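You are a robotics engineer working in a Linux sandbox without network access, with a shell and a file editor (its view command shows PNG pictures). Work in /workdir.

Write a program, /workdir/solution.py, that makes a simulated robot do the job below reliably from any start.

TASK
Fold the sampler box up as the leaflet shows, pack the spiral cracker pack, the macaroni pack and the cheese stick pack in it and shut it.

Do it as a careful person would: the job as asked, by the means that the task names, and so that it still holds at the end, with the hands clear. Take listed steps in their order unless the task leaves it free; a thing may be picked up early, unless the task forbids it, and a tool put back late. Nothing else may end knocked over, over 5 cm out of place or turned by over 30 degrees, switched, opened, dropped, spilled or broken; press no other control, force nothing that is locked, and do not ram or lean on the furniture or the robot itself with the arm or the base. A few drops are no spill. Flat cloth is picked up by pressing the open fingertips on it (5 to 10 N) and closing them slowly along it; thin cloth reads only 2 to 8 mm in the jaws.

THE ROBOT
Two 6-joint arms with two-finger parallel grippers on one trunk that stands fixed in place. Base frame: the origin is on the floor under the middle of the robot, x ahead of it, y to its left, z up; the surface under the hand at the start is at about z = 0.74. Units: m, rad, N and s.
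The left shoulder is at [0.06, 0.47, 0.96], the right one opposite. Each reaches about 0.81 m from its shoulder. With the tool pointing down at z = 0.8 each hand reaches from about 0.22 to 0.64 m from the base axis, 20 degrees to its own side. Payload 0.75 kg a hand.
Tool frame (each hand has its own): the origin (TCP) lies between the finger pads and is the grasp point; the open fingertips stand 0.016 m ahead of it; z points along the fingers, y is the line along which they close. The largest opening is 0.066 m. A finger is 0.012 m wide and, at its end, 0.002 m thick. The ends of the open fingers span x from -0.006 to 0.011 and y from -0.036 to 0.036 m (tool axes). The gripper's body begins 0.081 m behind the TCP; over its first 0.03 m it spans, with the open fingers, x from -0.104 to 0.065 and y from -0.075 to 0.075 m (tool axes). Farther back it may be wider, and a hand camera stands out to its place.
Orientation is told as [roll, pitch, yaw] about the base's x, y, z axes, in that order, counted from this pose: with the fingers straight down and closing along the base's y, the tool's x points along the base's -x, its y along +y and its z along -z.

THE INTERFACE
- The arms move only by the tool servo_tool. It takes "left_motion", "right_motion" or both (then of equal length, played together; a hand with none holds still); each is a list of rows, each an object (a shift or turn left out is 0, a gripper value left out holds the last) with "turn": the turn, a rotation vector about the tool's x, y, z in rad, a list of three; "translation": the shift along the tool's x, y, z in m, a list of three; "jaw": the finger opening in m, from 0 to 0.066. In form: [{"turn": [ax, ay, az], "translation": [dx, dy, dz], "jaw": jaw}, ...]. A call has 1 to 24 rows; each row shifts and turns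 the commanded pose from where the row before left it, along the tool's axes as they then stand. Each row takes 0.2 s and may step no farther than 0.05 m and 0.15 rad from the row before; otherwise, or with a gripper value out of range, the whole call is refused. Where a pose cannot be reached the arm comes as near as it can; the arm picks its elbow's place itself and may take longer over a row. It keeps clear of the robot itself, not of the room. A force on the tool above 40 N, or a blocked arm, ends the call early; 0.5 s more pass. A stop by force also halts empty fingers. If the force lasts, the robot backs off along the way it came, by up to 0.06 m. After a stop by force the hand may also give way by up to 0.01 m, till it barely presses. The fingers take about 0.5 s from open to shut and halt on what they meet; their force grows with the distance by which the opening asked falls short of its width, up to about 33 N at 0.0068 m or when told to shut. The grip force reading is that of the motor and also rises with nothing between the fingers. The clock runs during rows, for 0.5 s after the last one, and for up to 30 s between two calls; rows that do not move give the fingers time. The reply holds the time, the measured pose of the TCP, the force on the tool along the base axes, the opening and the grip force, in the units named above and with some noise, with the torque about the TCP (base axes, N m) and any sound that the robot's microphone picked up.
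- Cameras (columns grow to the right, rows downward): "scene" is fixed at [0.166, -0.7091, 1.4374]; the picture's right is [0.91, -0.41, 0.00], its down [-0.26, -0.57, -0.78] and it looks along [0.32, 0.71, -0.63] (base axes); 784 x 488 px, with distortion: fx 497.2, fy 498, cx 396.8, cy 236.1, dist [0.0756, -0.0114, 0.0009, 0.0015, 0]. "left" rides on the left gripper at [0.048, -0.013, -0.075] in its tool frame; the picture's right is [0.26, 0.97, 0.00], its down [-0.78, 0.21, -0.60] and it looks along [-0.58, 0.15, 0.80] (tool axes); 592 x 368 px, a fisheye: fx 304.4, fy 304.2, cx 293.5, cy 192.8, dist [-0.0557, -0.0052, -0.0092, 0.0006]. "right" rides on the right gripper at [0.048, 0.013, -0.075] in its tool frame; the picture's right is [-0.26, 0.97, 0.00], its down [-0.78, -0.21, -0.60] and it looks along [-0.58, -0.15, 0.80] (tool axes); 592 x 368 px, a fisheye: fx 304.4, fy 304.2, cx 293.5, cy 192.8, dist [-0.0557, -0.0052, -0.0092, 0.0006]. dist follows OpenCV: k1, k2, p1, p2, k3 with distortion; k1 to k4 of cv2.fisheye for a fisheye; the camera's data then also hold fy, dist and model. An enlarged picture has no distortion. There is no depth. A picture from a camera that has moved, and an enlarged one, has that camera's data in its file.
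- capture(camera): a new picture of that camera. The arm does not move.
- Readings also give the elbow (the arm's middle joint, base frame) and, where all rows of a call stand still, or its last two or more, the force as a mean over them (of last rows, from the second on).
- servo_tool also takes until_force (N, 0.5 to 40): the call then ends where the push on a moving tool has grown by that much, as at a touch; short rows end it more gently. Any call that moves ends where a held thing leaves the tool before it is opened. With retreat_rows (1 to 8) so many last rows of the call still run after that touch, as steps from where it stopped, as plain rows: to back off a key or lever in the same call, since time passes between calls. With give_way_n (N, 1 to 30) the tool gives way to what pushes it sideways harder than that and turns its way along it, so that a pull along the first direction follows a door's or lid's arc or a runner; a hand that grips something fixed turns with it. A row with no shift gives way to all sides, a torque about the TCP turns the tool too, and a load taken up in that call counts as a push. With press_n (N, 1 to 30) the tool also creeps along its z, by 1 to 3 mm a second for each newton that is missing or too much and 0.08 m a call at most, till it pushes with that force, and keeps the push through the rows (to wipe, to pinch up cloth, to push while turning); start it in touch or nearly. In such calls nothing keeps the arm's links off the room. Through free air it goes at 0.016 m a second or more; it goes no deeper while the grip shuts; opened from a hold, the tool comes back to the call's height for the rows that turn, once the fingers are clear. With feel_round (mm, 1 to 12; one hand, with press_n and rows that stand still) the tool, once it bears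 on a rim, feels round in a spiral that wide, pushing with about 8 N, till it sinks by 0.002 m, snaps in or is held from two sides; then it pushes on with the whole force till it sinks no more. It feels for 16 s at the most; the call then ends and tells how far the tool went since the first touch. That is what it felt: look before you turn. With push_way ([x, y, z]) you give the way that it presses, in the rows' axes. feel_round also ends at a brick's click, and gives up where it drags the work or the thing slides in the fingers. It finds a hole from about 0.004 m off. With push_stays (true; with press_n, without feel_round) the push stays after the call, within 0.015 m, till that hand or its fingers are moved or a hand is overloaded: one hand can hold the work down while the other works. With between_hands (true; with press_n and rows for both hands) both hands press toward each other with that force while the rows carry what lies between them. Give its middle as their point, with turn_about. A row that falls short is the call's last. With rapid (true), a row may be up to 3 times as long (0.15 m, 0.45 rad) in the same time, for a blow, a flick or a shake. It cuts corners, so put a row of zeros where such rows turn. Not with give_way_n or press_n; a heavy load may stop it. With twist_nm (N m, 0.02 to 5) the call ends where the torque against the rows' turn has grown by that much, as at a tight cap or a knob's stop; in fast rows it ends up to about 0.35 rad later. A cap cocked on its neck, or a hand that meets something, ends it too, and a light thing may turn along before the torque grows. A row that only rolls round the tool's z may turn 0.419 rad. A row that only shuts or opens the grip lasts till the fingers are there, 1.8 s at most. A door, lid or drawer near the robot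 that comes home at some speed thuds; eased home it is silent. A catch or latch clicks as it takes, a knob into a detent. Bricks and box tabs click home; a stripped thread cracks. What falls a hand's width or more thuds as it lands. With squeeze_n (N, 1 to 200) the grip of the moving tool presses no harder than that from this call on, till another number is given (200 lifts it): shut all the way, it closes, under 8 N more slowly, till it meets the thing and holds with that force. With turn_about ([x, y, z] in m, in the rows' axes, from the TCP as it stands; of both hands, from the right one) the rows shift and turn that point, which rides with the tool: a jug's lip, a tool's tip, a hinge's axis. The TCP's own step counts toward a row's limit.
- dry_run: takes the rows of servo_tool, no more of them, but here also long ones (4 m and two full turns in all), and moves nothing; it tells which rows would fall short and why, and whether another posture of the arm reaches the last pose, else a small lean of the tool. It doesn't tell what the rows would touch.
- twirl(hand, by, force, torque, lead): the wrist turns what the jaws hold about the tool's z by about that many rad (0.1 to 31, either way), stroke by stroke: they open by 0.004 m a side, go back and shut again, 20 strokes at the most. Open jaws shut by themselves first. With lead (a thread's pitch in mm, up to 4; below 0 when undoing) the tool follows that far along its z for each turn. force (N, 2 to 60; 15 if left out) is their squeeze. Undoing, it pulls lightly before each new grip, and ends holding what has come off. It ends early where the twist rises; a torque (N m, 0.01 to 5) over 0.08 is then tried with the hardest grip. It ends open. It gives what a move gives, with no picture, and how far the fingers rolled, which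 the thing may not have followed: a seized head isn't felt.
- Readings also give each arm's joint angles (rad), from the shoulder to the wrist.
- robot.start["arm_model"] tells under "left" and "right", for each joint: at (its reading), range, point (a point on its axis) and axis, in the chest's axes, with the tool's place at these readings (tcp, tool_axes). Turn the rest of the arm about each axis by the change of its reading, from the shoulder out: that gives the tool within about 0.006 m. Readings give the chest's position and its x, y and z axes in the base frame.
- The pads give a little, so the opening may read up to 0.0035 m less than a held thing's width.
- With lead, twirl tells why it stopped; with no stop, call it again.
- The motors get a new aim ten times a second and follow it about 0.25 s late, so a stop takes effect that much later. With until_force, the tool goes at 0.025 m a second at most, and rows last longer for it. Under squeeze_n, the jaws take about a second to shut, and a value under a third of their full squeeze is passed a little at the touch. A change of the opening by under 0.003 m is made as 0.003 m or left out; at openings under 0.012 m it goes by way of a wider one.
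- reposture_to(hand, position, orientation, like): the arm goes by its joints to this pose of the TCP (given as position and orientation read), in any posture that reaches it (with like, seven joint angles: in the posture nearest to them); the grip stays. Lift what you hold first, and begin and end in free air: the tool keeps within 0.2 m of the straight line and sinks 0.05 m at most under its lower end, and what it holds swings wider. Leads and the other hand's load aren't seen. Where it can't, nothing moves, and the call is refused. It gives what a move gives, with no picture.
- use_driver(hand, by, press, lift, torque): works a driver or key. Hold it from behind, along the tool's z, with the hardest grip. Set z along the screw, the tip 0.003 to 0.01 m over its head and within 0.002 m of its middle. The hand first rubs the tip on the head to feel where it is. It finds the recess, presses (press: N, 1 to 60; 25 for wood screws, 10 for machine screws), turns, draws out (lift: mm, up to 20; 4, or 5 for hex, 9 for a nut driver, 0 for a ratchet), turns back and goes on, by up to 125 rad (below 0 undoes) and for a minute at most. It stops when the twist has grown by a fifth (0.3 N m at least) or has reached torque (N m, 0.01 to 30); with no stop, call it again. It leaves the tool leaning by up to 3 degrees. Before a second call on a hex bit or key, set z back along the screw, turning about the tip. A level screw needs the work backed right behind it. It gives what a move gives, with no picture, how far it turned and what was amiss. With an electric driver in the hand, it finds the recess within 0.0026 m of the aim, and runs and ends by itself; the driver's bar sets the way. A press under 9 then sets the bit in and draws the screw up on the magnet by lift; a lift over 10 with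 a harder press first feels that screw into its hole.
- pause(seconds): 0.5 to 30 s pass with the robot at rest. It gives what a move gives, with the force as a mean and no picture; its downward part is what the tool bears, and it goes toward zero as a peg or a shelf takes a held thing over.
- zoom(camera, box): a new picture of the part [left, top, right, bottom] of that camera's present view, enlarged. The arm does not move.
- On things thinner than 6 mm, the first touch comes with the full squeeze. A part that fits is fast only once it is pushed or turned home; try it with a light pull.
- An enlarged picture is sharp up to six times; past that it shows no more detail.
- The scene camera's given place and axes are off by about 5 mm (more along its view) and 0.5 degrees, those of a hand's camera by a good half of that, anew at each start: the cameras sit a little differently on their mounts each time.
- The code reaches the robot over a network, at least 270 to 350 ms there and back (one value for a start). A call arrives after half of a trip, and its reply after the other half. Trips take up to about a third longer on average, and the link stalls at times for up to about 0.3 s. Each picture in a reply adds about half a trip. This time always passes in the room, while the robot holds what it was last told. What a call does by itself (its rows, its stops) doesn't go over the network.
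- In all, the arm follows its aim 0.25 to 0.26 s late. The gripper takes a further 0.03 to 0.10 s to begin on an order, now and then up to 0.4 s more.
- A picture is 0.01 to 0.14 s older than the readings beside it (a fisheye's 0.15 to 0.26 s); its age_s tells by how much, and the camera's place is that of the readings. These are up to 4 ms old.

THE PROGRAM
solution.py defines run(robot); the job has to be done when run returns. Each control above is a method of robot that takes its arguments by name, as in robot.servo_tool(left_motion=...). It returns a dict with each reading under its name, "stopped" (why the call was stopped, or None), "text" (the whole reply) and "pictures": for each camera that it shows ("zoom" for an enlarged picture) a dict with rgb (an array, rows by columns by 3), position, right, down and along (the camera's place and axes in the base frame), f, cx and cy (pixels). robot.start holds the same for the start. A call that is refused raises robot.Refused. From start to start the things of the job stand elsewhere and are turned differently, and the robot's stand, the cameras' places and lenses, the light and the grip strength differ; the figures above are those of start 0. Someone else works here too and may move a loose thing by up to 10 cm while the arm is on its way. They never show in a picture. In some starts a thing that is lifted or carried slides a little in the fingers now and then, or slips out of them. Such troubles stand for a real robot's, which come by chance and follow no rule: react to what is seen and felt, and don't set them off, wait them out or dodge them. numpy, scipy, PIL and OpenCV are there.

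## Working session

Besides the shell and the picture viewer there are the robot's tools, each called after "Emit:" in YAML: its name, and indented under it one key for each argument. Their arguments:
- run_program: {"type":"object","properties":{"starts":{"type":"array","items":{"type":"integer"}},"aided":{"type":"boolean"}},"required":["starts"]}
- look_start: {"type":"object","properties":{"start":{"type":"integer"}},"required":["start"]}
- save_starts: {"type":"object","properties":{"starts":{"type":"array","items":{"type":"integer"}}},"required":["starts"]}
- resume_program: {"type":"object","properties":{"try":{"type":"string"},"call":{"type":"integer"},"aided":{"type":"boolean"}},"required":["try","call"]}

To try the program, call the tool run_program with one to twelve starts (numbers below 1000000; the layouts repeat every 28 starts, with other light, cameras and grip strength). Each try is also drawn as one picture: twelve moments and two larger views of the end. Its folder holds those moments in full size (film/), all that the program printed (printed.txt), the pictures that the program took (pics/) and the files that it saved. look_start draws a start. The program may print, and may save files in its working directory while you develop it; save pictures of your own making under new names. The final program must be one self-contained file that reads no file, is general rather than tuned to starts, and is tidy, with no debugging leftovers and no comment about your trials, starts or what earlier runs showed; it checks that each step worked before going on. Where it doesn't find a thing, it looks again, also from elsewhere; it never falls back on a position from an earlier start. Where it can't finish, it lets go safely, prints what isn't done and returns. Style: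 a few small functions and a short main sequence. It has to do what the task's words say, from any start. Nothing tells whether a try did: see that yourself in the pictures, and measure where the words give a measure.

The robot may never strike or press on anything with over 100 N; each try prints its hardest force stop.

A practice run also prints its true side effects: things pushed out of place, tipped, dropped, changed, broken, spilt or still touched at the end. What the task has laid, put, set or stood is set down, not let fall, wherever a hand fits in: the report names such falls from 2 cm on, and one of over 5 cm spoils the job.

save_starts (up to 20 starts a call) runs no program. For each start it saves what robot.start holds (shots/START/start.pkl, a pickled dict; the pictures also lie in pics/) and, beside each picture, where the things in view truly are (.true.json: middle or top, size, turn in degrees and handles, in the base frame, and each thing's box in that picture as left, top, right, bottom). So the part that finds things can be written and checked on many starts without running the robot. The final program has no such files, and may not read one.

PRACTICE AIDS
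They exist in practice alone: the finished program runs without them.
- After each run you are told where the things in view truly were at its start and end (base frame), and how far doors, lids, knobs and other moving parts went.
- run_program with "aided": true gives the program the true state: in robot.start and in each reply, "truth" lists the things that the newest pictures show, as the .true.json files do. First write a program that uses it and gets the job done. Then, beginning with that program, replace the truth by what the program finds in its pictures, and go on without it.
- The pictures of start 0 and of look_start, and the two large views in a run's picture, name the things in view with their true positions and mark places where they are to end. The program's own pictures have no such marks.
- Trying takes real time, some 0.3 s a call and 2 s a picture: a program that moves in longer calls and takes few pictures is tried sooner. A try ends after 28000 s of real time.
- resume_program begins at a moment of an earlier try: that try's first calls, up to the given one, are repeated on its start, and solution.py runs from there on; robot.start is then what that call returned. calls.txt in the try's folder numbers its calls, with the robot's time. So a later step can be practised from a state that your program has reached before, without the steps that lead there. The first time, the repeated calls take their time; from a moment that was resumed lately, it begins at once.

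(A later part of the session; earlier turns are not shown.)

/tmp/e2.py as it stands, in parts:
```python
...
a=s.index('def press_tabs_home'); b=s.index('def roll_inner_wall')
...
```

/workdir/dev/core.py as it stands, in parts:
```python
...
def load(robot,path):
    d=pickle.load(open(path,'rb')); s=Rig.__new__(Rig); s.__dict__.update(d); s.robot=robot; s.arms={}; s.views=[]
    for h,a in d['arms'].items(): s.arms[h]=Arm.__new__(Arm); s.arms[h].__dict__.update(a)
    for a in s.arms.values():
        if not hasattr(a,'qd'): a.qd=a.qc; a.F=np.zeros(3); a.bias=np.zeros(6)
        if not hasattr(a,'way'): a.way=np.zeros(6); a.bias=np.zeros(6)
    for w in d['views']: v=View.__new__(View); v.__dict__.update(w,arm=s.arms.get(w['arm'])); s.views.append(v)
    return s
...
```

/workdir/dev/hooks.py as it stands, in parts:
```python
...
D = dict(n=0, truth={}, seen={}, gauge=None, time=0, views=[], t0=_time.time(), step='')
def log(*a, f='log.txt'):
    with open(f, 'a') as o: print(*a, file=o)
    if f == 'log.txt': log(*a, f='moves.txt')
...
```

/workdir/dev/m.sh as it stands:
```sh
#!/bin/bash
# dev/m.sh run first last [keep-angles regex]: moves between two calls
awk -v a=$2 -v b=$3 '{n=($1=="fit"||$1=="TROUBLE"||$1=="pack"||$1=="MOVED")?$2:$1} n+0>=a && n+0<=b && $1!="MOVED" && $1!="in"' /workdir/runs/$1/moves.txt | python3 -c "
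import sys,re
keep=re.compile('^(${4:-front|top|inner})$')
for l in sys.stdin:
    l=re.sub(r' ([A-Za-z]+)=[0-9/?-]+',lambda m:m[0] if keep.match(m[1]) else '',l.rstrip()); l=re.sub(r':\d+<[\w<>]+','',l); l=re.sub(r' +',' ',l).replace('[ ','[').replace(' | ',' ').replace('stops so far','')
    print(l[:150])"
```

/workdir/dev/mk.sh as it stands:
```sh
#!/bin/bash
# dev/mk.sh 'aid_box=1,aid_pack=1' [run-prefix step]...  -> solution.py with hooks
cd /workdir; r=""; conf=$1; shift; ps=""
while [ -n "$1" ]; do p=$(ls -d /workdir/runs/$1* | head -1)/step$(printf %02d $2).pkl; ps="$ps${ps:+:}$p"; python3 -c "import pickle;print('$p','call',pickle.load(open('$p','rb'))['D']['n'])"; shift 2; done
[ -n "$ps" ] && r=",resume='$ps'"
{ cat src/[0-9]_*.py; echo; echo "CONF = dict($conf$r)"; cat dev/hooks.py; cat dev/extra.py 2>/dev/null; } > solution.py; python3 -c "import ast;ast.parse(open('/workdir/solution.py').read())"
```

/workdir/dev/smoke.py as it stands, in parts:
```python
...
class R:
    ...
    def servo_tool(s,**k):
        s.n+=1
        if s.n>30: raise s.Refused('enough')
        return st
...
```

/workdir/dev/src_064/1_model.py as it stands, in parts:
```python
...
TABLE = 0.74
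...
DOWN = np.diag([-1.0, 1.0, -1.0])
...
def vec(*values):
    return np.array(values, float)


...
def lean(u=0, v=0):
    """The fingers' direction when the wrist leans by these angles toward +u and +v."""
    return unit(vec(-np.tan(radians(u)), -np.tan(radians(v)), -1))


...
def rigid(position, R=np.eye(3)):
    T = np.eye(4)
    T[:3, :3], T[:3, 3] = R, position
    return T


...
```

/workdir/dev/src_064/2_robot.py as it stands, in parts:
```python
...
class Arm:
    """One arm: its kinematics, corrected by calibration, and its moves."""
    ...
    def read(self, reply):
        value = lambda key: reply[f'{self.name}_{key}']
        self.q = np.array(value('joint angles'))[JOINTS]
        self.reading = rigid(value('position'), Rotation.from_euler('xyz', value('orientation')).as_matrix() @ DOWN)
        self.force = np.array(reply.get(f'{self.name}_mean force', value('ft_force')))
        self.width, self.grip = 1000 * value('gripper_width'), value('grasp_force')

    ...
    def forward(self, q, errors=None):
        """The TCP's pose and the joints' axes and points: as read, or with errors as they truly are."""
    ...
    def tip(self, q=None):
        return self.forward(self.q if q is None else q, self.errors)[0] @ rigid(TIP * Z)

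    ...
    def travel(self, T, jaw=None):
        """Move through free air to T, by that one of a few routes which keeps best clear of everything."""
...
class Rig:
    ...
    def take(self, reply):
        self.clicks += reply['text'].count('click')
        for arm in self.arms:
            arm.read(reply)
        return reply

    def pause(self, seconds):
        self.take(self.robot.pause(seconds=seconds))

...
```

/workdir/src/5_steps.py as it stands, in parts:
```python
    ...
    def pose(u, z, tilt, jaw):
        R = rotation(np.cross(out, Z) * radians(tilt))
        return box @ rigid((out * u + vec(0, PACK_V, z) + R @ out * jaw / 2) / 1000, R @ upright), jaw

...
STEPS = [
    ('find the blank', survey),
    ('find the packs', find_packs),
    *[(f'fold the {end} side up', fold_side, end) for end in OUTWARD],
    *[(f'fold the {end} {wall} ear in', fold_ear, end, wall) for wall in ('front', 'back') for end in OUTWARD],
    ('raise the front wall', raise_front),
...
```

```bash
cd /workdir && grep -n "STOP" runs/067_start29/moves.txt | cut -c1-260; python3 - <<'EOF'
import re,ast,numpy as np
t=open('/workdir/runs/067_start29/stops.txt').read()
i=t.index('328 time_s'); blk=t[i:t.index('\n329 ',i)]
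j=blk.index("{'left_motion")
print(blk[:j][-700:])
kw=ast.literal_eval(blk[j:].strip())
for r in kw['left_motion']: print(np.round(np.array(r['translation'])*1000,1),np.round(r['turn'],2),r.get('jaw'))
print([l for l in t.split('\n') if re.match(r'3(27|29|30|31|32) left',l)])
EOF
```

```text
20:  STOP 328 _play2:1781<soften_crest stopped in row 14 (left hand): the held thing left the tool; the commanded pose is now the measured one
34:  STOP 342 _play2:1781<soften_crest stopped in row 10 (right hand): the force on the tool passed its limit at 40 N (the readings are from after the stop); the commanded pose is now the m
38:STOPPED 343 
8.0
left_joint angles: [0.726, 0.89, 0.0, 1.0, 0.087, 1.424, -0.058]
left_elbow: [0.2619, 0.29, 1.1031]
right_position: [0.3259, 0.1093, 0.8111]
right_orientation: [0.546, 0.051, -0.81]
right_ft_force: [0.9, 0.3, 2.0]
right_wrist_torque: [-0.04, 0.01, -0.02]
right_gripper_width: 0.0
right_grasp_force: 10.8
right_joint angles: [1.197, 0.866, 0.0, 1.143, -0.309, 0.634, 2.224]
right_elbow: [0.158, -0.2211, 1.109]
left joints allow a turn about the tool's z of: [2.967, -2.967]
chest position: [-0.0001, 0.0001, 0.96]
chest axes: [[1.0, 0.0, 0.0001], [0.0, 1.0, 0.0001], [-0.0001, -0.0001, 1.0]]
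stopped in row 14 (left hand): the held thing left the tool; the commanded pose is now the measured one Traceback (most recent call last):
  File "<stdin>", line 6, in <module>
    node_or_string = parse(node_or_string.lstrip(" \t"), mode='eval')
    return compile(source, filename, mode, flags,
                   _feature_version=feature_version, optimize=optimize)
  File "<unknown>", line 2
    328 left cmd [438.4 110.6 812.4] read [438.4 110.6 812.4]
    ^^^
SyntaxError: invalid syntax
```

```bash
cd /workdir && python3 - <<'EOF'
import re,ast,numpy as np
t=open('/workdir/runs/067_start29/stops.txt').read()
i=t.index('328 time_s'); j=t.index("{'left_motion",i)
kw=ast.literal_eval(t[j:].split('\n')[0])
for r in kw['left_motion']: print(np.round(np.array(r['translation'])*1000,1),np.round(r['turn'],2),r.get('jaw'))
print(*[l for l in t.split('\n') if re.match(r'3(27|28|29|30|31|32) left',l)],sep='\n')
EOF
```

```text
[ -5.3 -10.5 -24.5] [ 0.05 -0.04  0.01] 0.024
[-2.  -3.9 -7.5] [ 0.02 -0.01  0.01] 0.024
[ 0.  0. -0.] [-0. -0. -0.] 0.024
[0. 0. 0.] [-0. -0. -0.] 0.024
[  9.8  -4.7 -25.5] [-0.02 -0.02 -0.01] 0.024
[  6.5  -2.5 -26.5] [-0.01 -0.02 -0.01] 0.024
[-0.9  1.4  5.3] [-0.01  0.01  0.11] 0.0
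[-0.8  1.5  5.3] [-0.    0.01  0.1 ] 0.0
[-0.8  0.8  0.4] [-0.   0.   0.1] 0.0
[-0.8  0.8 -0.2] [ 0.  -0.   0.1] 0.0
[-0.7  0.9 -0.2] [ 0.  -0.   0.1] 0.0
[-0.6  1.  -0.2] [ 0.  -0.   0.1] 0.0
[-0.5  0.5 -0.1] [ 0.  -0.   0.1] 0.0
[2.1 0.8 8.6] [ 0.    0.01 -0.  ] None
[-0.  0.  0.] [ 0. -0. -0.] None
327 left cmd [429.1 119.4 762.4] read [438.9 117.9 768.4]
328 left cmd [438.4 110.6 812.4] read [438.4 110.6 812.4]
329 left cmd [440.5  99.7 842.4] read [438.1 102.8 834.4]
330 left cmd [437.  102.8 824.8] read [438.4 102.  833.9]
331 left cmd [440.3 116.  808.9] read [439.7 112.8 816.4]
332 left cmd [442.5 115.8 809.3] read [441.2 112.8 814.2]
```

```bash
cd /workdir && python3 - <<'EOF'
import pickle,glob,numpy as np
np.set_printoptions(precision=0,suppress=True,linewidth=200)
for r in ('064_start29','064_start4','064_start20'):
    print(r, [l.split()[1] for l in open(f'runs/{r}/moves.txt') if 0])
    for f in sorted(glob.glob(f'runs/{r}/step*.pkl'))[1:15]:
        s=pickle.load(open(f,'rb'))
        print(f[-6:-4],s['D']['n'],*[np.round(a['bias']*1000) for a in s['arms']])
EOF
grep -c . runs/064_start29/calls.txt; awk '{if($1==p && $2!~/^fit/) print $1,$2; p=$1}' runs/064_start29/moves.txt | grep -v "^fit\|^in\|^pack" | cut -c1-50 | head -20
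```

```text
064_start29 []
01 45 [0. 0. 0. 0. 0. 0.] [0. 0. 0. 0. 0. 0.]
02 61 [0. 0. 0. 0. 0. 0.] [0. 0. 0. 0. 0. 0.]
03 158 [  6. -29.  -7.  22.  -1.   2.] [ 1. -3. -4. -7.  4.  8.]
04 208 [  9. -27. -12.  33.   1. -13.] [-2. -8. -2. -7.  1.  2.]
05 238 [  9. -27. -12.  33.   1. -13.] [-1. -2. -2. -8.  1.  4.]
06 249 [  9. -27. -12.  33.   1. -13.] [-1. -2. -2. -8.  1.  4.]
07 268 [  6. -26.  -4.  38.   3. -22.] [-1. -2. -2. -8.  1.  4.]
08 279 [  6. -26.  -4.  38.   3. -22.] [-1. -2. -2. -8.  1.  4.]
09 309 [  8. -23. -10.  32.   5. -17.] [-1. -2. -2. -8.  1.  4.]
064_start4 []
01 56 [0. 0. 0. 0. 0. 0.] [0. 0. 0. 0. 0. 0.]
02 63 [0. 0. 0. 0. 0. 0.] [0. 0. 0. 0. 0. 0.]
03 139 [  3. -12.   8.  12.  -9.  -2.] [-4. -0. -4. -8.  3.  8.]
04 182 [ 5. -4. -5. 20. -1. -6.] [-1. -2. -3. -5.  1.  1.]
05 211 [ 5. -4. -5. 20. -1. -6.] [-1. -2. -3. -5.  1.  1.]
06 222 [ 5. -4. -5. 20. -1. -6.] [-1. -2. -3. -5.  1.  1.]
07 240 [ 5. -4. -5. 20. -1. -6.] [-1. -2. -3. -5.  1.  1.]
08 251 [ 5. -4. -5. 20. -1. -6.] [-1. -2. -3. -5.  1.  1.]
09 287 [  5. -10.  -2.  14.   3.  -3.] [ -1.  -2.  -8. -25.   8.  11.]
10 315 [  5. -10.  -2.  14.   3.  -3.] [  2.  -6.  -2.   5.   1. -10.]
11 348 [  5. -10.  -2.  14.   3.  -3.] [ -5.  -3.  -6. -21.   6.   9.]
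12 400 [  3. -20.  -3.  14.   2.   5.] [  2.  -3.  -8. -17.   7.   7.]
13 443 [  1.  -5. -10.  10.   7.  11.] [  1.   1.  -6. -19.   7.  21.]
064_start20 []
01 45 [0. 0. 0. 0. 0. 0.] [0. 0. 0. 0. 0. 0.]
02 52 [0. 0. 0. 0. 0. 0.] [0. 0. 0. 0. 0. 0.]
03 122 [ 4. -4. -6.  0. -1.  5.] [  2. -19.  16.  -4. -13.  -2.]
04 172 [  4. -10.  -6.  14.   0.  -6.] [ -3. -12.  14.  -3. -12.   1.]
05 203 [  4. -10.  -6.  14.   0.  -6.] [ -2.  -6.  11.  -4. -13.  -4.]
06 213 [  4. -10.  -6.  14.   0.  -6.] [ -2.  -6.  11.  -4. -13.  -4.]
07 233 [  5.   3. -13.  -5.   8.   9.] [ -2.  -6.  11.  -4. -13.  -4.]
08 244 [  5.   3. -13.  -5.   8.   9.] [ -2.  -6.  11.  -4. -13.  -4.]
09 290 [  4.   1. -13.   3.   8.   7.] [  0.  -6.   9.   3. -16.  -5.]
10 315 [  4.   1. -13.   3.   8.   7.] [ 1. -9.  1. 10. -2. -7.]
11 362 [-0. -2.  1. -2.  3.  2.] [-5. -5. -3. -8.  5. -2.]
12 406 [-0. -2.  1. -2.  3.  2.] [ -4.   1. -10.  -2.  11.  -4.]
13 456 [  0. -14.   5.   2.   4.  -7.] [-1. -1. -8.  0.  6.  2.]
14 494 [  7.   3. -18. -18.  10.   5.] [-1. -1. -8.  0.  6.  2.]
503
0 find
```

```bash
cd /workdir && dev/m.sh 064_start29 61 158 'zz' | grep " l\[" | sed -E 's/ r\[.*//; s/ F\[[^]]*\]//; s/\([0-9,.-]*\)//' | cut -c1-70 | awk '{printf "%s | ", $0; if(NR%2==0) print ""}' | head -40
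```

```text
62 travel l[-252 232 256] e[-2 1 -4] w65.9 g0  | 82 travel l[-4 165 62] e[-4 5 -11] w65.9 g0  | 
85 drag l[-2 164 5] e[-2 4 1] w0.0 g19 | 86 drag l[-97 56 5] e[14 21 2] w0.0 g18 | 
87 drag l[-99 63 84] e[-2 7 -11] w0.0 g18 | 89 travel l[-3 -4 128] e[-2 5 -18] w65.7 g0  | 
91 travel l[-155 342 259] e[-1 2 -1] w65.7 g0  | 92 travel l[-1 168 64] e[-1 8 -10] w65.7 g0  | 
95 drag l[-2 167 5] e[-2 7 1] w0.0 g17 | 96 drag l[-31 141 6] e[18 18 2] w0.0 g18 | 
97 drag l[-32 151 84] e[-1 10 -11] w0.0 g17 | 99 travel l[-2 -3 128] e[-1 6 -19] w65.7 g0  | 
101 travel l[-123 369 258] e[0 3 -2] w65.7 g0  | 102 travel l[-1 168 61] e[-1 8 -12] w65.7 g0  | 
105 drag l[-1 167 5] e[-1 7 2] w0.0 g19 | 106 drag l[-15 160 5] e[14 13 1] w0.0 g18 | 
107 drag l[-16 167 84] e[-1 7 -11] w0.0 g18 | 109 travel l[-2 -5 131] e[-1 4 -16] w65.8 g0  | 
111 travel l[-109 380 257] e[-1 3 -3] w65.8 g0  | 112 travel l[0 167 64] e[0 7 -10] w65.8 g0  | 
115 drag l[-1 167 5] e[-1 7 1] w0.0 g17 | 116 drag l[-6 165 5] e[13 10 2] w0.0 g17 | 
117 drag l[-6 175 85] e[-0 9 -11] w0.0 g17 | 119 travel l[-2 -3 127] e[-1 6 -20] w65.9 g0  | 
121 travel l[-103 381 258] e[0 2 -2] w65.9 g0  | 127 travel l[110 52 51] e[-2 7 -19] w65.9 g0  | 
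129 pinch l[110 54 4] e[-1 9 -5] w63.6 g0  | 130 settle l[115 47 5] e[3 2 -5] w65.9 g0  | 
131 settle l[111 45 5] e[-1 -0 -5] w65.9 g0  | 132 settle l[110 45 9] e[-1 -0 -0] w65.9 g0  | 
133 bear l[112 44 4] e[1 -1 2] w65.9 g0  | 134 pinch l[110 45 4] e[3 -0 2] w61.0 g11  | 
135 pinch l[108 46 16] e[4 1 1] w48.9 g11  | 136 pinch l[111 48 28] e[-1 3 -10] w65.9 g0  | 
138 pinch l[109 47 4] e[-2 2 -5] w65.1 g0  | 139 settle l[111 46 6] e[-1 1 -3] w65.9 g0  | 
140 settle l[112 45 4] e[0 -0 -5] w65.9 g0  | 141 settle l[110 46 6] e[-1 1 -3] w65.9 g0  | 
142 bear l[111 46 5] e[-1 1 3] w64.8 g0  | 143 pinch l[108 47 4] e[0 2 2] w54.2 g11  | 
144 pinch l[105 47 18] e[3 2 1] w47.5 g10  | 145 pinch l[106 50 39] e[-3 3 -1] w65.9 g0  | 
147 stand_up l[110 46 12] e[-1 1 3] w65.9 g0  | 148 settle l[112 45 10] e[1 0 1] w65.9 g0  | 
149 stand_up l[61 47 37] e[6 2 -0] w65.9 g0  | 150 fold_side l[30 46 27] e[11 1 6] w65.9 g0  | 
151 fold_side l[27 46 23] e[8 1 3] w65.9 g0  | 152 fold_side l[25 47 21] e[6 2 0] w65.9 g0  | 
153 fold_side l[23 46 18] e[4 1 -3] w65.9 g0  | 155 ease_back l[61 44 78] e[-3 -1 -4] w65.9 g0  | 
156 lift l[59 43 90] e[-3 -1 -5] w65.9 g0  | 157 travel l[14 33 130] e[-1 -3 -0] w65.9 g0  | 
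```

```bash
cd /workdir && cat > dev/extra.py <<'EOF'
travel_ = Arm.travel
D['arr'] = []
def _travel(arm, T, jaw=None):
    travel_(arm, T, jaw); D['arr'].append((arm.name, arm.aim, arm.bias, arm.q, arm.heading, arm.forward(arm.q)[1:], arm.tip()[:3, 3], arm.force))
    _pickle.dump(D['arr'], open('arr.pkl', 'wb'))
Arm.travel = _travel
def _test(rig):
    l, r = rig.arms
    l.travel(rig.pose((60, 40, 90), lean(0, 10), V)); rig.pause(1)
    log('left before', l.reading[:3, 3] * 1000, 'cmd', l.command[:3, 3] * 1000)
    T = rigid(vec(0.42, -0.25, TABLE + 0.02), DOWN); r.travel(T, 0)
    log('left before', l.reading[:3, 3] * 1000)
    reply = rig.take(rig.robot.servo_tool(right_motion=[{'translation': [0, 0, 0.03]}] * 8))
    log(reply['stopped']); log('left after', l.reading[:3, 3] * 1000, 'right', r.reading[:3, 3] * 1000, r.force)
    rig.pause(1); log('left after pause', l.reading[:3, 3] * 1000, 'right', r.reading[:3, 3] * 1000, r.force)
    rig.take(rig.robot.servo_tool(left_motion=[{}] * 4)); log('left after zero rows', l.reading[:3, 3] * 1000)
    for d in (-0.03, 0.03, 0.03, -0.03):
        rig.take(rig.robot.servo_tool(left_motion=[{'translation': [0, 0, d]}] + [{}] * 3)); log('left after', d, l.reading[:3, 3] * 1000)
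    rig.take(rig.robot.servo_tool(right_motion=[{'translation': [0, 0, -0.03]}] * 3))
STEPS[1] = ('test', _test)
EOF
dev/mk.sh 'aid_box=0,aid_pack=0,until=2,stop=1'
```

```text
(no output)
```

Emit:
run_program:
  starts: [29,39,20]
  aided: true

```text
start 29: the program ran to its end; ended at 129 s after 56 calls; force stops 1, the hardest at 51 N; side effects: none; picture: runs/068_start29/film.png
truly, at the start (base frame, m): sampler box middle [0.476, 0.129, 0.741], turned 164.0 degrees; spiral cracker pack middle [0.59, 0.436, 0.754], turned -40.0 degrees; sampler box inside top [0.476, 0.127, 0.743], turned 164.0 degrees; macaroni pack middle [0.68, 0.304, 0.754], turned 14.0 degrees; cheese stick pack middle [0.411, -0.349, 0.754], turned 105.0 degrees; sampler box right lid wing middle [0.321, -0.048, 0.741], turned to 0.0 degrees (shut 90.0, open 0.0); sampler box lid middle [0.42, -0.073, 0.741], turned to 0.0 degrees (shut 90.0, open 0.0); sampler box right back ear middle [0.339, 0.056, 0.741], turned to 0.0 degrees (shut 90.0, open 0.0); sampler box lid flap middle [0.394, -0.166, 0.741], turned to 0.0 degrees (shut 90.0, open 0.0); sampler box back wall middle [0.447, 0.026, 0.741], turned to -0.0 degrees (shut 90.0, open 0.0); sampler box left lid wing middle [0.517, -0.103, 0.741], turned to 0.0 degrees (shut 90.0, open 0.0); sampler box right side middle [0.368, 0.159, 0.741], turned to 0.0 degrees (shut 90.0, open 0.0); sampler box left back ear middle [0.555, -0.004, 0.741], turned to 0.0 degrees (shut 90.0, open 0.0); spacer sleeve middle [0.245, 1.045, 0.76], turned -90.0 degrees; steel thumb nut middle [0.315, 1.05, 0.747], turned -90.0 degrees; sampler box leaflet middle [0.698, -0.043, 0.89], turned -90.0 degrees
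truly, at the end (base frame, m): sampler box middle [0.476, 0.129, 0.741], turned 164.0 degrees; spiral cracker pack middle [0.59, 0.436, 0.754], turned -40.0 degrees; macaroni pack middle [0.68, 0.304, 0.754], turned 14.0 degrees; cheese stick pack middle [0.411, -0.349, 0.754], turned 105.0 degrees; sampler box left side middle [0.584, 0.099, 0.741], turned to 0.0 degrees (shut 90.0, open 0.0); sampler box front wall middle [0.505, 0.232, 0.741], turned to -0.0 degrees (shut 90.0, open 0.0); sampler box left front ear middle [0.613, 0.202, 0.741], turned to -0.0 degrees (shut 90.0, open 0.0); sampler box wall top middle [0.513, 0.26, 0.741], turned to -0.0 degrees (shut 90.0, open 0.0); sampler box lid flap middle [0.394, -0.166, 0.741], turned to 0.0 degrees (shut 90.0, open 0.0); sampler box inner wall middle [0.52, 0.288, 0.741], turned to -0.0 degrees (shut 90.0, open 0.0); sampler box back wall middle [0.447, 0.026, 0.741], turned to -0.0 degrees (shut 90.0, open 0.0); sampler box left back ear middle [0.555, -0.004, 0.741], turned to 0.0 degrees (shut 90.0, open 0.0); sampler box right side middle [0.368, 0.159, 0.741], turned to 0.0 degrees (shut 90.0, open 0.0); sampler box right front ear middle [0.397, 0.263, 0.741], turned to -0.0 degrees (shut 90.0, open 0.0); sampler box lid middle [0.42, -0.073, 0.741], turned to 0.0 degrees (shut 90.0, open 0.0); sampler box left lid wing middle [0.517, -0.103, 0.741], turned to 0.0 degrees (shut 90.0, open 0.0)
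truly, parts that move: sampler box right lid wing turns from 90 (shut) to 0 (open) degrees: 0 at the start, 0 to 0 on the way, 0 at the end; sampler box lid turns from 90 (shut) to 0 (open) degrees: 0 at the start, 0 to 0 on the way, 0 at the end; sampler box right back ear turns from 90 (shut) to 0 (open) degrees: 0 at the start, 0 to 0 on the way, 0 at the end; sampler box lid flap turns from 90 (shut) to 0 (open) degrees: 0 at the start, 0 to 0 on the way, 0 at the end; sampler box back wall turns from 90 (shut) to 0 (open) degrees: -0 at the start, -0 to -0 on the way, -0 at the end; sampler box left lid wing turns from 90 (shut) to 0 (open) degrees: 0 at the start, 0 to 0 on the way, 0 at the end; sampler box right side turns from 90 (shut) to 0 (open) degrees: 0 at the start, 0 to 0 on the way, 0 at the end; sampler box left back ear turns from 90 (shut) to 0 (open) degrees: 0 at the start, 0 to 0 on the way, 0 at the end

start 39: the program ran to its end; ended at 118 s after 54 calls; force stops 1, the hardest at 40 N; side effects: none; picture: runs/068_start39/film.png
truly, at the start (base frame, m): sampler box middle [0.332, 0.138, 0.741], turned 166.0 degrees; spiral cracker pack middle [0.491, 0.38, 0.754], turned -154.0 degrees; sampler box inside top [0.331, 0.136, 0.743], turned 166.0 degrees; macaroni pack middle [0.349, 0.496, 0.754], turned -29.0 degrees; cheese stick pack middle [0.324, -0.259, 0.754], turned -139.0 degrees; sampler box back wall middle [0.305, 0.034, 0.741], turned to -0.0 degrees (shut 90.0, open 0.0); sampler box lid middle [0.28, -0.065, 0.741], turned to -0.0 degrees (shut 90.0, open 0.0); sampler box right back ear middle [0.197, 0.062, 0.741], turned to 0.0 degrees (shut 90.0, open 0.0); sampler box right lid wing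 middle [0.181, -0.043, 0.741], turned to 0.0 degrees (shut 90.0, open 0.0); sampler box left back ear middle [0.414, 0.006, 0.741], turned to 0.0 degrees (shut 90.0, open 0.0); sampler box left lid wing middle [0.378, -0.094, 0.741], turned to 0.0 degrees (shut 90.0, open 0.0); sampler box right side middle [0.223, 0.165, 0.741], turned to -0.0 degrees (shut 90.0, open 0.0); sampler box left side middle [0.441, 0.11, 0.741], turned to -0.0 degrees (shut 90.0, open 0.0); sampler box lid flap middle [0.256, -0.159, 0.741], turned to 0.0 degrees (shut 90.0, open 0.0); sampler box inner wall middle [0.373, 0.297, 0.741], turned to -0.0 degrees (shut 90.0, open 0.0); sampler box leaflet middle [0.585, 0.047, 0.89], turned -91.0 degrees
truly, at the end (base frame, m): sampler box middle [0.332, 0.138, 0.741], turned 166.0 degrees; spiral cracker pack middle [0.491, 0.38, 0.754], turned -154.0 degrees; sampler box inside top [0.331, 0.136, 0.743], turned 166.0 degrees; macaroni pack middle [0.349, 0.496, 0.754], turned -29.0 degrees; cheese stick pack middle [0.324, -0.259, 0.754], turned -139.0 degrees; sampler box left side middle [0.441, 0.11, 0.741], turned to -0.0 degrees (shut 90.0, open 0.0); sampler box front wall middle [0.359, 0.242, 0.741], turned to -0.0 degrees (shut 90.0, open 0.0); sampler box wall top middle [0.366, 0.27, 0.741], turned to -0.0 degrees (shut 90.0, open 0.0); sampler box inner wall middle [0.373, 0.297, 0.741], turned to -0.0 degrees (shut 90.0, open 0.0); sampler box left back ear middle [0.414, 0.006, 0.741], turned to 0.0 degrees (shut 90.0, open 0.0); sampler box back wall middle [0.305, 0.034, 0.741], turned to -0.0 degrees (shut 90.0, open 0.0); sampler box left lid wing middle [0.378, -0.094, 0.741], turned to 0.0 degrees (shut 90.0, open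 0.0); sampler box right side middle [0.223, 0.165, 0.741], turned to -0.0 degrees (shut 90.0, open 0.0); sampler box lid flap middle [0.256, -0.159, 0.741], turned to 0.0 degrees (shut 90.0, open 0.0); sampler box right front ear middle [0.25, 0.27, 0.741], turned to -0.0 degrees (shut 90.0, open 0.0); sampler box leaflet middle [0.585, 0.047, 0.89], turned -91.0 degrees
truly, parts that move: sampler box back wall turns from 90 (shut) to 0 (open) degrees: -0 at the start, -0 to -0 on the way, -0 at the end; sampler box lid turns from 90 (shut) to 0 (open) degrees: -0 at the start, -0 to -0 on the way, -0 at the end; sampler box right back ear turns from 90 (shut) to 0 (open) degrees: 0 at the start, 0 to 0 on the way, 0 at the end; sampler box right lid wing turns from 90 (shut) to 0 (open) degrees: 0 at the start, 0 to 0 on the way, 0 at the end; sampler box left back ear turns from 90 (shut) to 0 (open) degrees: 0 at the start, 0 to 0 on the way, 0 at the end; sampler box left lid wing turns from 90 (shut) to 0 (open) degrees: 0 at the start, 0 to 0 on the way, 0 at the end; sampler box right side turns from 90 (shut) to 0 (open) degrees: -0 at the start, -0 to -0 on the way, -0 at the end; sampler box left side turns from 90 (shut) to 0 (open) degrees: -0 at the start, -0 to -0 on the way, -0 at the end

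start 20: the program ran to its end; ended at 161 s after 67 calls; force stops 0; side effects: none; picture: runs/068_start20/film.png
truly, at the start (base frame, m): sampler box middle [0.488, 0.056, 0.741], turned 162.0 degrees; spiral cracker pack middle [0.636, 0.332, 0.754], turned -15.0 degrees; sampler box inside top [0.488, 0.054, 0.743], turned 162.0 degrees; macaroni pack middle [0.457, 0.359, 0.754], turned -73.0 degrees; cheese stick pack middle [0.549, -0.431, 0.754], turned 154.0 degrees; sampler box right back ear middle [0.349, -0.012, 0.741], turned to 0.0 degrees (shut 90.0, open 0.0); sampler box right lid wing middle [0.327, -0.116, 0.741], turned to 0.0 degrees (shut 90.0, open 0.0); sampler box right front ear middle [0.414, 0.193, 0.741], turned to -0.0 degrees (shut 90.0, open 0.0); sampler box inner wall middle [0.538, 0.213, 0.741], turned to -0.0 degrees (shut 90.0, open 0.0); sampler box lid middle [0.425, -0.143, 0.741], turned to -0.0 degrees (shut 90.0, open 0.0); sampler box right side middle [0.381, 0.09, 0.741], turned to -0.0 degrees (shut 90.0, open 0.0); sampler box back wall middle [0.456, -0.046, 0.741], turned to -0.0 degrees (shut 90.0, open 0.0); sampler box wall top middle [0.53, 0.186, 0.741], turned to -0.0 degrees (shut 90.0, open 0.0); sampler box front wall middle [0.521, 0.158, 0.741], turned to -0.0 degrees (shut 90.0, open 0.0); sampler box lid flap middle [0.395, -0.236, 0.741], turned to 0.0 degrees (shut 90.0, open 0.0); sampler box left lid wing middle [0.52, -0.177, 0.741], turned to 0.0 degrees (shut 90.0, open 0.0)
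truly, at the end (base frame, m): sampler box middle [0.488, 0.056, 0.741], turned 162.0 degrees; spiral cracker pack middle [0.636, 0.332, 0.754], turned -15.0 degrees; sampler box inside top [0.488, 0.054, 0.743], turned 162.0 degrees; macaroni pack middle [0.457, 0.359, 0.754], turned -73.0 degrees; cheese stick pack middle [0.549, -0.431, 0.754], turned 154.0 degrees; sampler box front wall middle [0.521, 0.158, 0.741], turned to -0.0 degrees (shut 90.0, open 0.0); sampler box back wall middle [0.456, -0.046, 0.741], turned to -0.0 degrees (shut 90.0, open 0.0); sampler box left side middle [0.595, 0.022, 0.741], turned to -0.0 degrees (shut 90.0, open 0.0); sampler box right side middle [0.381, 0.09, 0.741], turned to -0.0 degrees (shut 90.0, open 0.0); sampler box wall top middle [0.53, 0.186, 0.741], turned to -0.0 degrees (shut 90.0, open 0.0); sampler box left back ear middle [0.562, -0.08, 0.741], turned to 0.0 degrees (shut 90.0, open 0.0); sampler box left front ear middle [0.628, 0.125, 0.741], turned to -0.0 degrees (shut 90.0, open 0.0); sampler box right back ear middle [0.349, -0.012, 0.741], turned to 0.0 degrees (shut 90.0, open 0.0); sampler box right front ear middle [0.414, 0.193, 0.741], turned to -0.0 degrees (shut 90.0, open 0.0); sampler box inner wall middle [0.538, 0.213, 0.741], turned to -0.0 degrees (shut 90.0, open 0.0); sampler box lid middle [0.425, -0.143, 0.741], turned to -0.0 degrees (shut 90.0, open 0.0)
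truly, parts that move: sampler box right back ear turns from 90 (shut) to 0 (open) degrees: 0 at the start, 0 to 0 on the way, 0 at the end; sampler box right lid wing turns from 90 (shut) to 0 (open) degrees: 0 at the start, 0 to 0 on the way, 0 at the end; sampler box right front ear turns from 90 (shut) to 0 (open) degrees: -0 at the start, -0 to -0 on the way, -0 at the end; sampler box inner wall turns from 90 (shut) to 0 (open) degrees: -0 at the start, -0 to -0 on the way, -0 at the end; sampler box lid turns from 90 (shut) to 0 (open) degrees: -0 at the start, -0 to -0 on the way, -0 at the end; sampler box right side turns from 90 (shut) to 0 (open) degrees: -0 at the start, -0 to -0 on the way, -0 at the end; sampler box back wall turns from 90 (shut) to 0 (open) degrees: -0 at the start, -0 to -0 on the way, -0 at the end; sampler box wall top turns from 90 (shut) to 0 (open) degrees: -0 at the start, -0 to -0 on the way, -0 at the end
stopped a pose is out of the left arm's reach
```

```bash
cd /workdir && for r in 29 39 20; do grep -E "left|stopped in|TROUBLE|gauge" runs/068_start$r/log.txt | cut -c1-170; done; python3 - <<'EOF'
import pickle,numpy as np
np.set_printoptions(precision=1,suppress=True,linewidth=200)
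K=np.array([90,165,185,60,135,28.])
for r in (29,39,20):
    A=pickle.load(open(f'/workdir/runs/068_start{r}/arr.pkl','rb'))
    for name in ('left','right'):
        rows=[a for a in A if a[0]==name]
        M=np.array([a[3]-a[1]-a[2] for a in rows])*1000
        G=np.array([np.cross(a[5][0],a[6]-a[5][1])[:,2]/K for a in rows])*1000
        H=np.array([a[4] for a in rows])
        w=(M*G)[:,1:3].sum()/(G*G)[:,1:3].sum()
        print(r,name,'mean',M.mean(0),'sd',M.std(0),'w',round(w,2),'res mean',(M-w*G).mean(0),'sd',(M-w*G).std(0),'head',np.array([np.polyfit(H[:,j],(M-w*G)[:,j],1)[0] for j in range(6)]))
        if r==29 and name=='left': print(np.c_[M,G[:,1:3],[a[1] for a in rows]])
EOF
```

```text
  gauge [3.4 1.6 0.1] edge 0.312 [-0.7  0.6] [ 0.66  -0.252  0.152]
left before [544.1 161.  825.8] cmd [546.704 151.865 838.814]
left before [544.3 160.7 825.9]
stopped in row 3 (right hand): the force on the tool passed its limit at 51 N (the readings are from after the stop); the commanded pose is now the measured one
left after [543.5 161.1 825.8] right [ 414.8 -247.5  756.8] [-1.3 -1.   0.2]
left after pause [543.6 161.  826. ] right [ 414.9 -247.7  756.8] [-1.26 -0.35  0.24]
left after zero rows [543.7 161.  826.1]
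left after -0.03 [539.9 163.  843.2]
left after 0.03 [546.4 160.1 833.4]
left after 0.03 [545.8 159.1 804.7]
left after -0.03 [539.8 161.9 812.4]
  gauge [-0.2  2.4  0. ] edge 0.21 [-0.6  0.7] [ 0.544 -0.16   0.256]
left before [401.9 164.2 845.5] cmd [402.137 160.187 844.463]
left before [402.2 164.  845.6]
stopped in row 3 (right hand): the force on the tool passed its limit at 40 N (the readings are from after the stop); the commanded pose is now the measured one
left after [402.3 163.8 845.7] right [ 418.1 -246.7  755.6] [-1.3 -0.5  1. ]
left after pause [402.3 163.8 845.6] right [ 418.  -246.8  755.7] [-1.34 -0.55  0.28]
left after zero rows [402.3 163.8 845.6]
left after -0.03 [400.4 170.  865.4]
left after 0.03 [406.8 163.7 850.9]
left after 0.03 [406.4 157.4 820.9]
left after -0.03 [400.1 162.2 838.1]
  gauge [-0.2 -0.3  0.1] edge 0.356 [-0.75  0.54] [ 0.7   -0.308  0.044]
STOPPED 67 a pose is out of the left arm's reach
29 left mean [  2.1  17.4  14.7 -22.4  -5.1   8.3] sd [ 6.4  7.6 10.2  5.4  6.9  7. ] w -7.21 res mean [  2.1  -1.8   4.  -24.   -4.3   8.1] sd [ 6.4  6.1 11.   9.1  6.7  7.1] head [-2.9  3.5 -5.6  6.9  2.7 -3.5]
[[ -1.6  22.4  13.  -35.8  -7.3  18.3  -2.3  -1.9   0.7  -0.1   2.2  -0.3   0.7  -0.7]
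 [  1.1  16.5  39.2 -16.  -16.7   3.9  -3.   -1.1   1.    1.    0.4  -0.4   2.1  -0.2]
 [  0.    8.5   2.2 -19.3 -10.4   4.   -2.2  -1.3   0.    0.2   2.1   1.1   1.1   0.1]
 [ -0.6  23.8  10.5 -19.2   5.    2.6  -3.   -1.9   1.    0.3   1.9  -0.6   0.5   2.7]
 [  4.3  21.7   9.  -24.3  -1.6  11.1  -3.1  -1.6   0.7   0.5   1.4   0.3   1.1   1.4]
 [ -3.4  27.   13.4 -19.2   6.8   7.3  -2.7  -1.2   0.9   0.6   1.5  -0.7   1.3  -0.7]
 [ -2.   16.    5.8 -27.   -3.2  11.8  -2.6  -1.5   0.4   0.3   1.9   0.4   0.8  -1.4]
 [  2.2  23.1  16.7 -22.8  -4.    6.4  -2.9  -1.3   0.8   0.7   1.   -0.1   1.7   0.3]
 [ 20.2   0.5  11.2 -19.5  -8.3  21.1  -1.5  -1.6   0.2  -0.4   2.1  -0.    1.4   0.2]
 [  0.9  14.4  26.3 -20.6 -11.   -2.9  -3.5  -1.6   0.5   1.    0.8   0.1   1.4   0.2]]
29 right mean [ 0.   2.1 -0.8  2.9  3.2  0.1] sd [5.7 6.3 5.8 8.9 4.3 7.9] w -0.66 res mean [ 0.   0.  -1.9  2.9  3.1  0.1] sd [5.7 5.9 5.8 9.2 4.1 7.9] head [ 2.   0.4  0.4  3.7 -1.5  2.4]
39 left mean [-0.2  4.5 -4.6 -8.7  6.8  4.9] sd [3.3 9.5 9.8 7.1 3.9 5.4] w -1.31 res mean [-0.2  1.8 -6.3 -8.3  7.1  5. ] sd [3.3 9.1 9.5 7.9 4.2 5.3] head [-0.4  5.   2.5  3.   1.1  3.8]
39 right mean [-2.6 -2.   5.9  8.  -2.4 -6.9] sd [6.2 5.6 8.  9.2 4.8 7.3] w -0.61 res mean [-2.6 -3.7  4.9  8.4 -2.5 -7. ] sd [6.2 5.3 8.  9.4 4.9 7.3] head [2.2 4.  5.1 2.3 2.2 1.2]
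20 left mean [-1.5  4.  -3.  -4.2  2.1  1.1] sd [ 3.5 10.6 13.6  8.   7.9  7. ] w -1.2 res mean [-1.5  0.6 -5.  -3.2  2.1  1.1] sd [ 3.5  9.8 13.6  7.7  7.9  7.1] head [ 1.5  4.8  6.2 -1.2  4.   2.9]
20 right mean [-1.9  6.9 -5.4 10.2  6.8 -3.6] sd [ 6.7  8.8 10.6  8.1  5.5  8. ] w -1.51 res mean [-1.9  2.8 -7.7 11.2  7.  -3.4] sd [ 6.7  8.1 10.4  9.5  6.   8. ] head [2.6 4.8 2.6 6.5 2.6 1.6]
```

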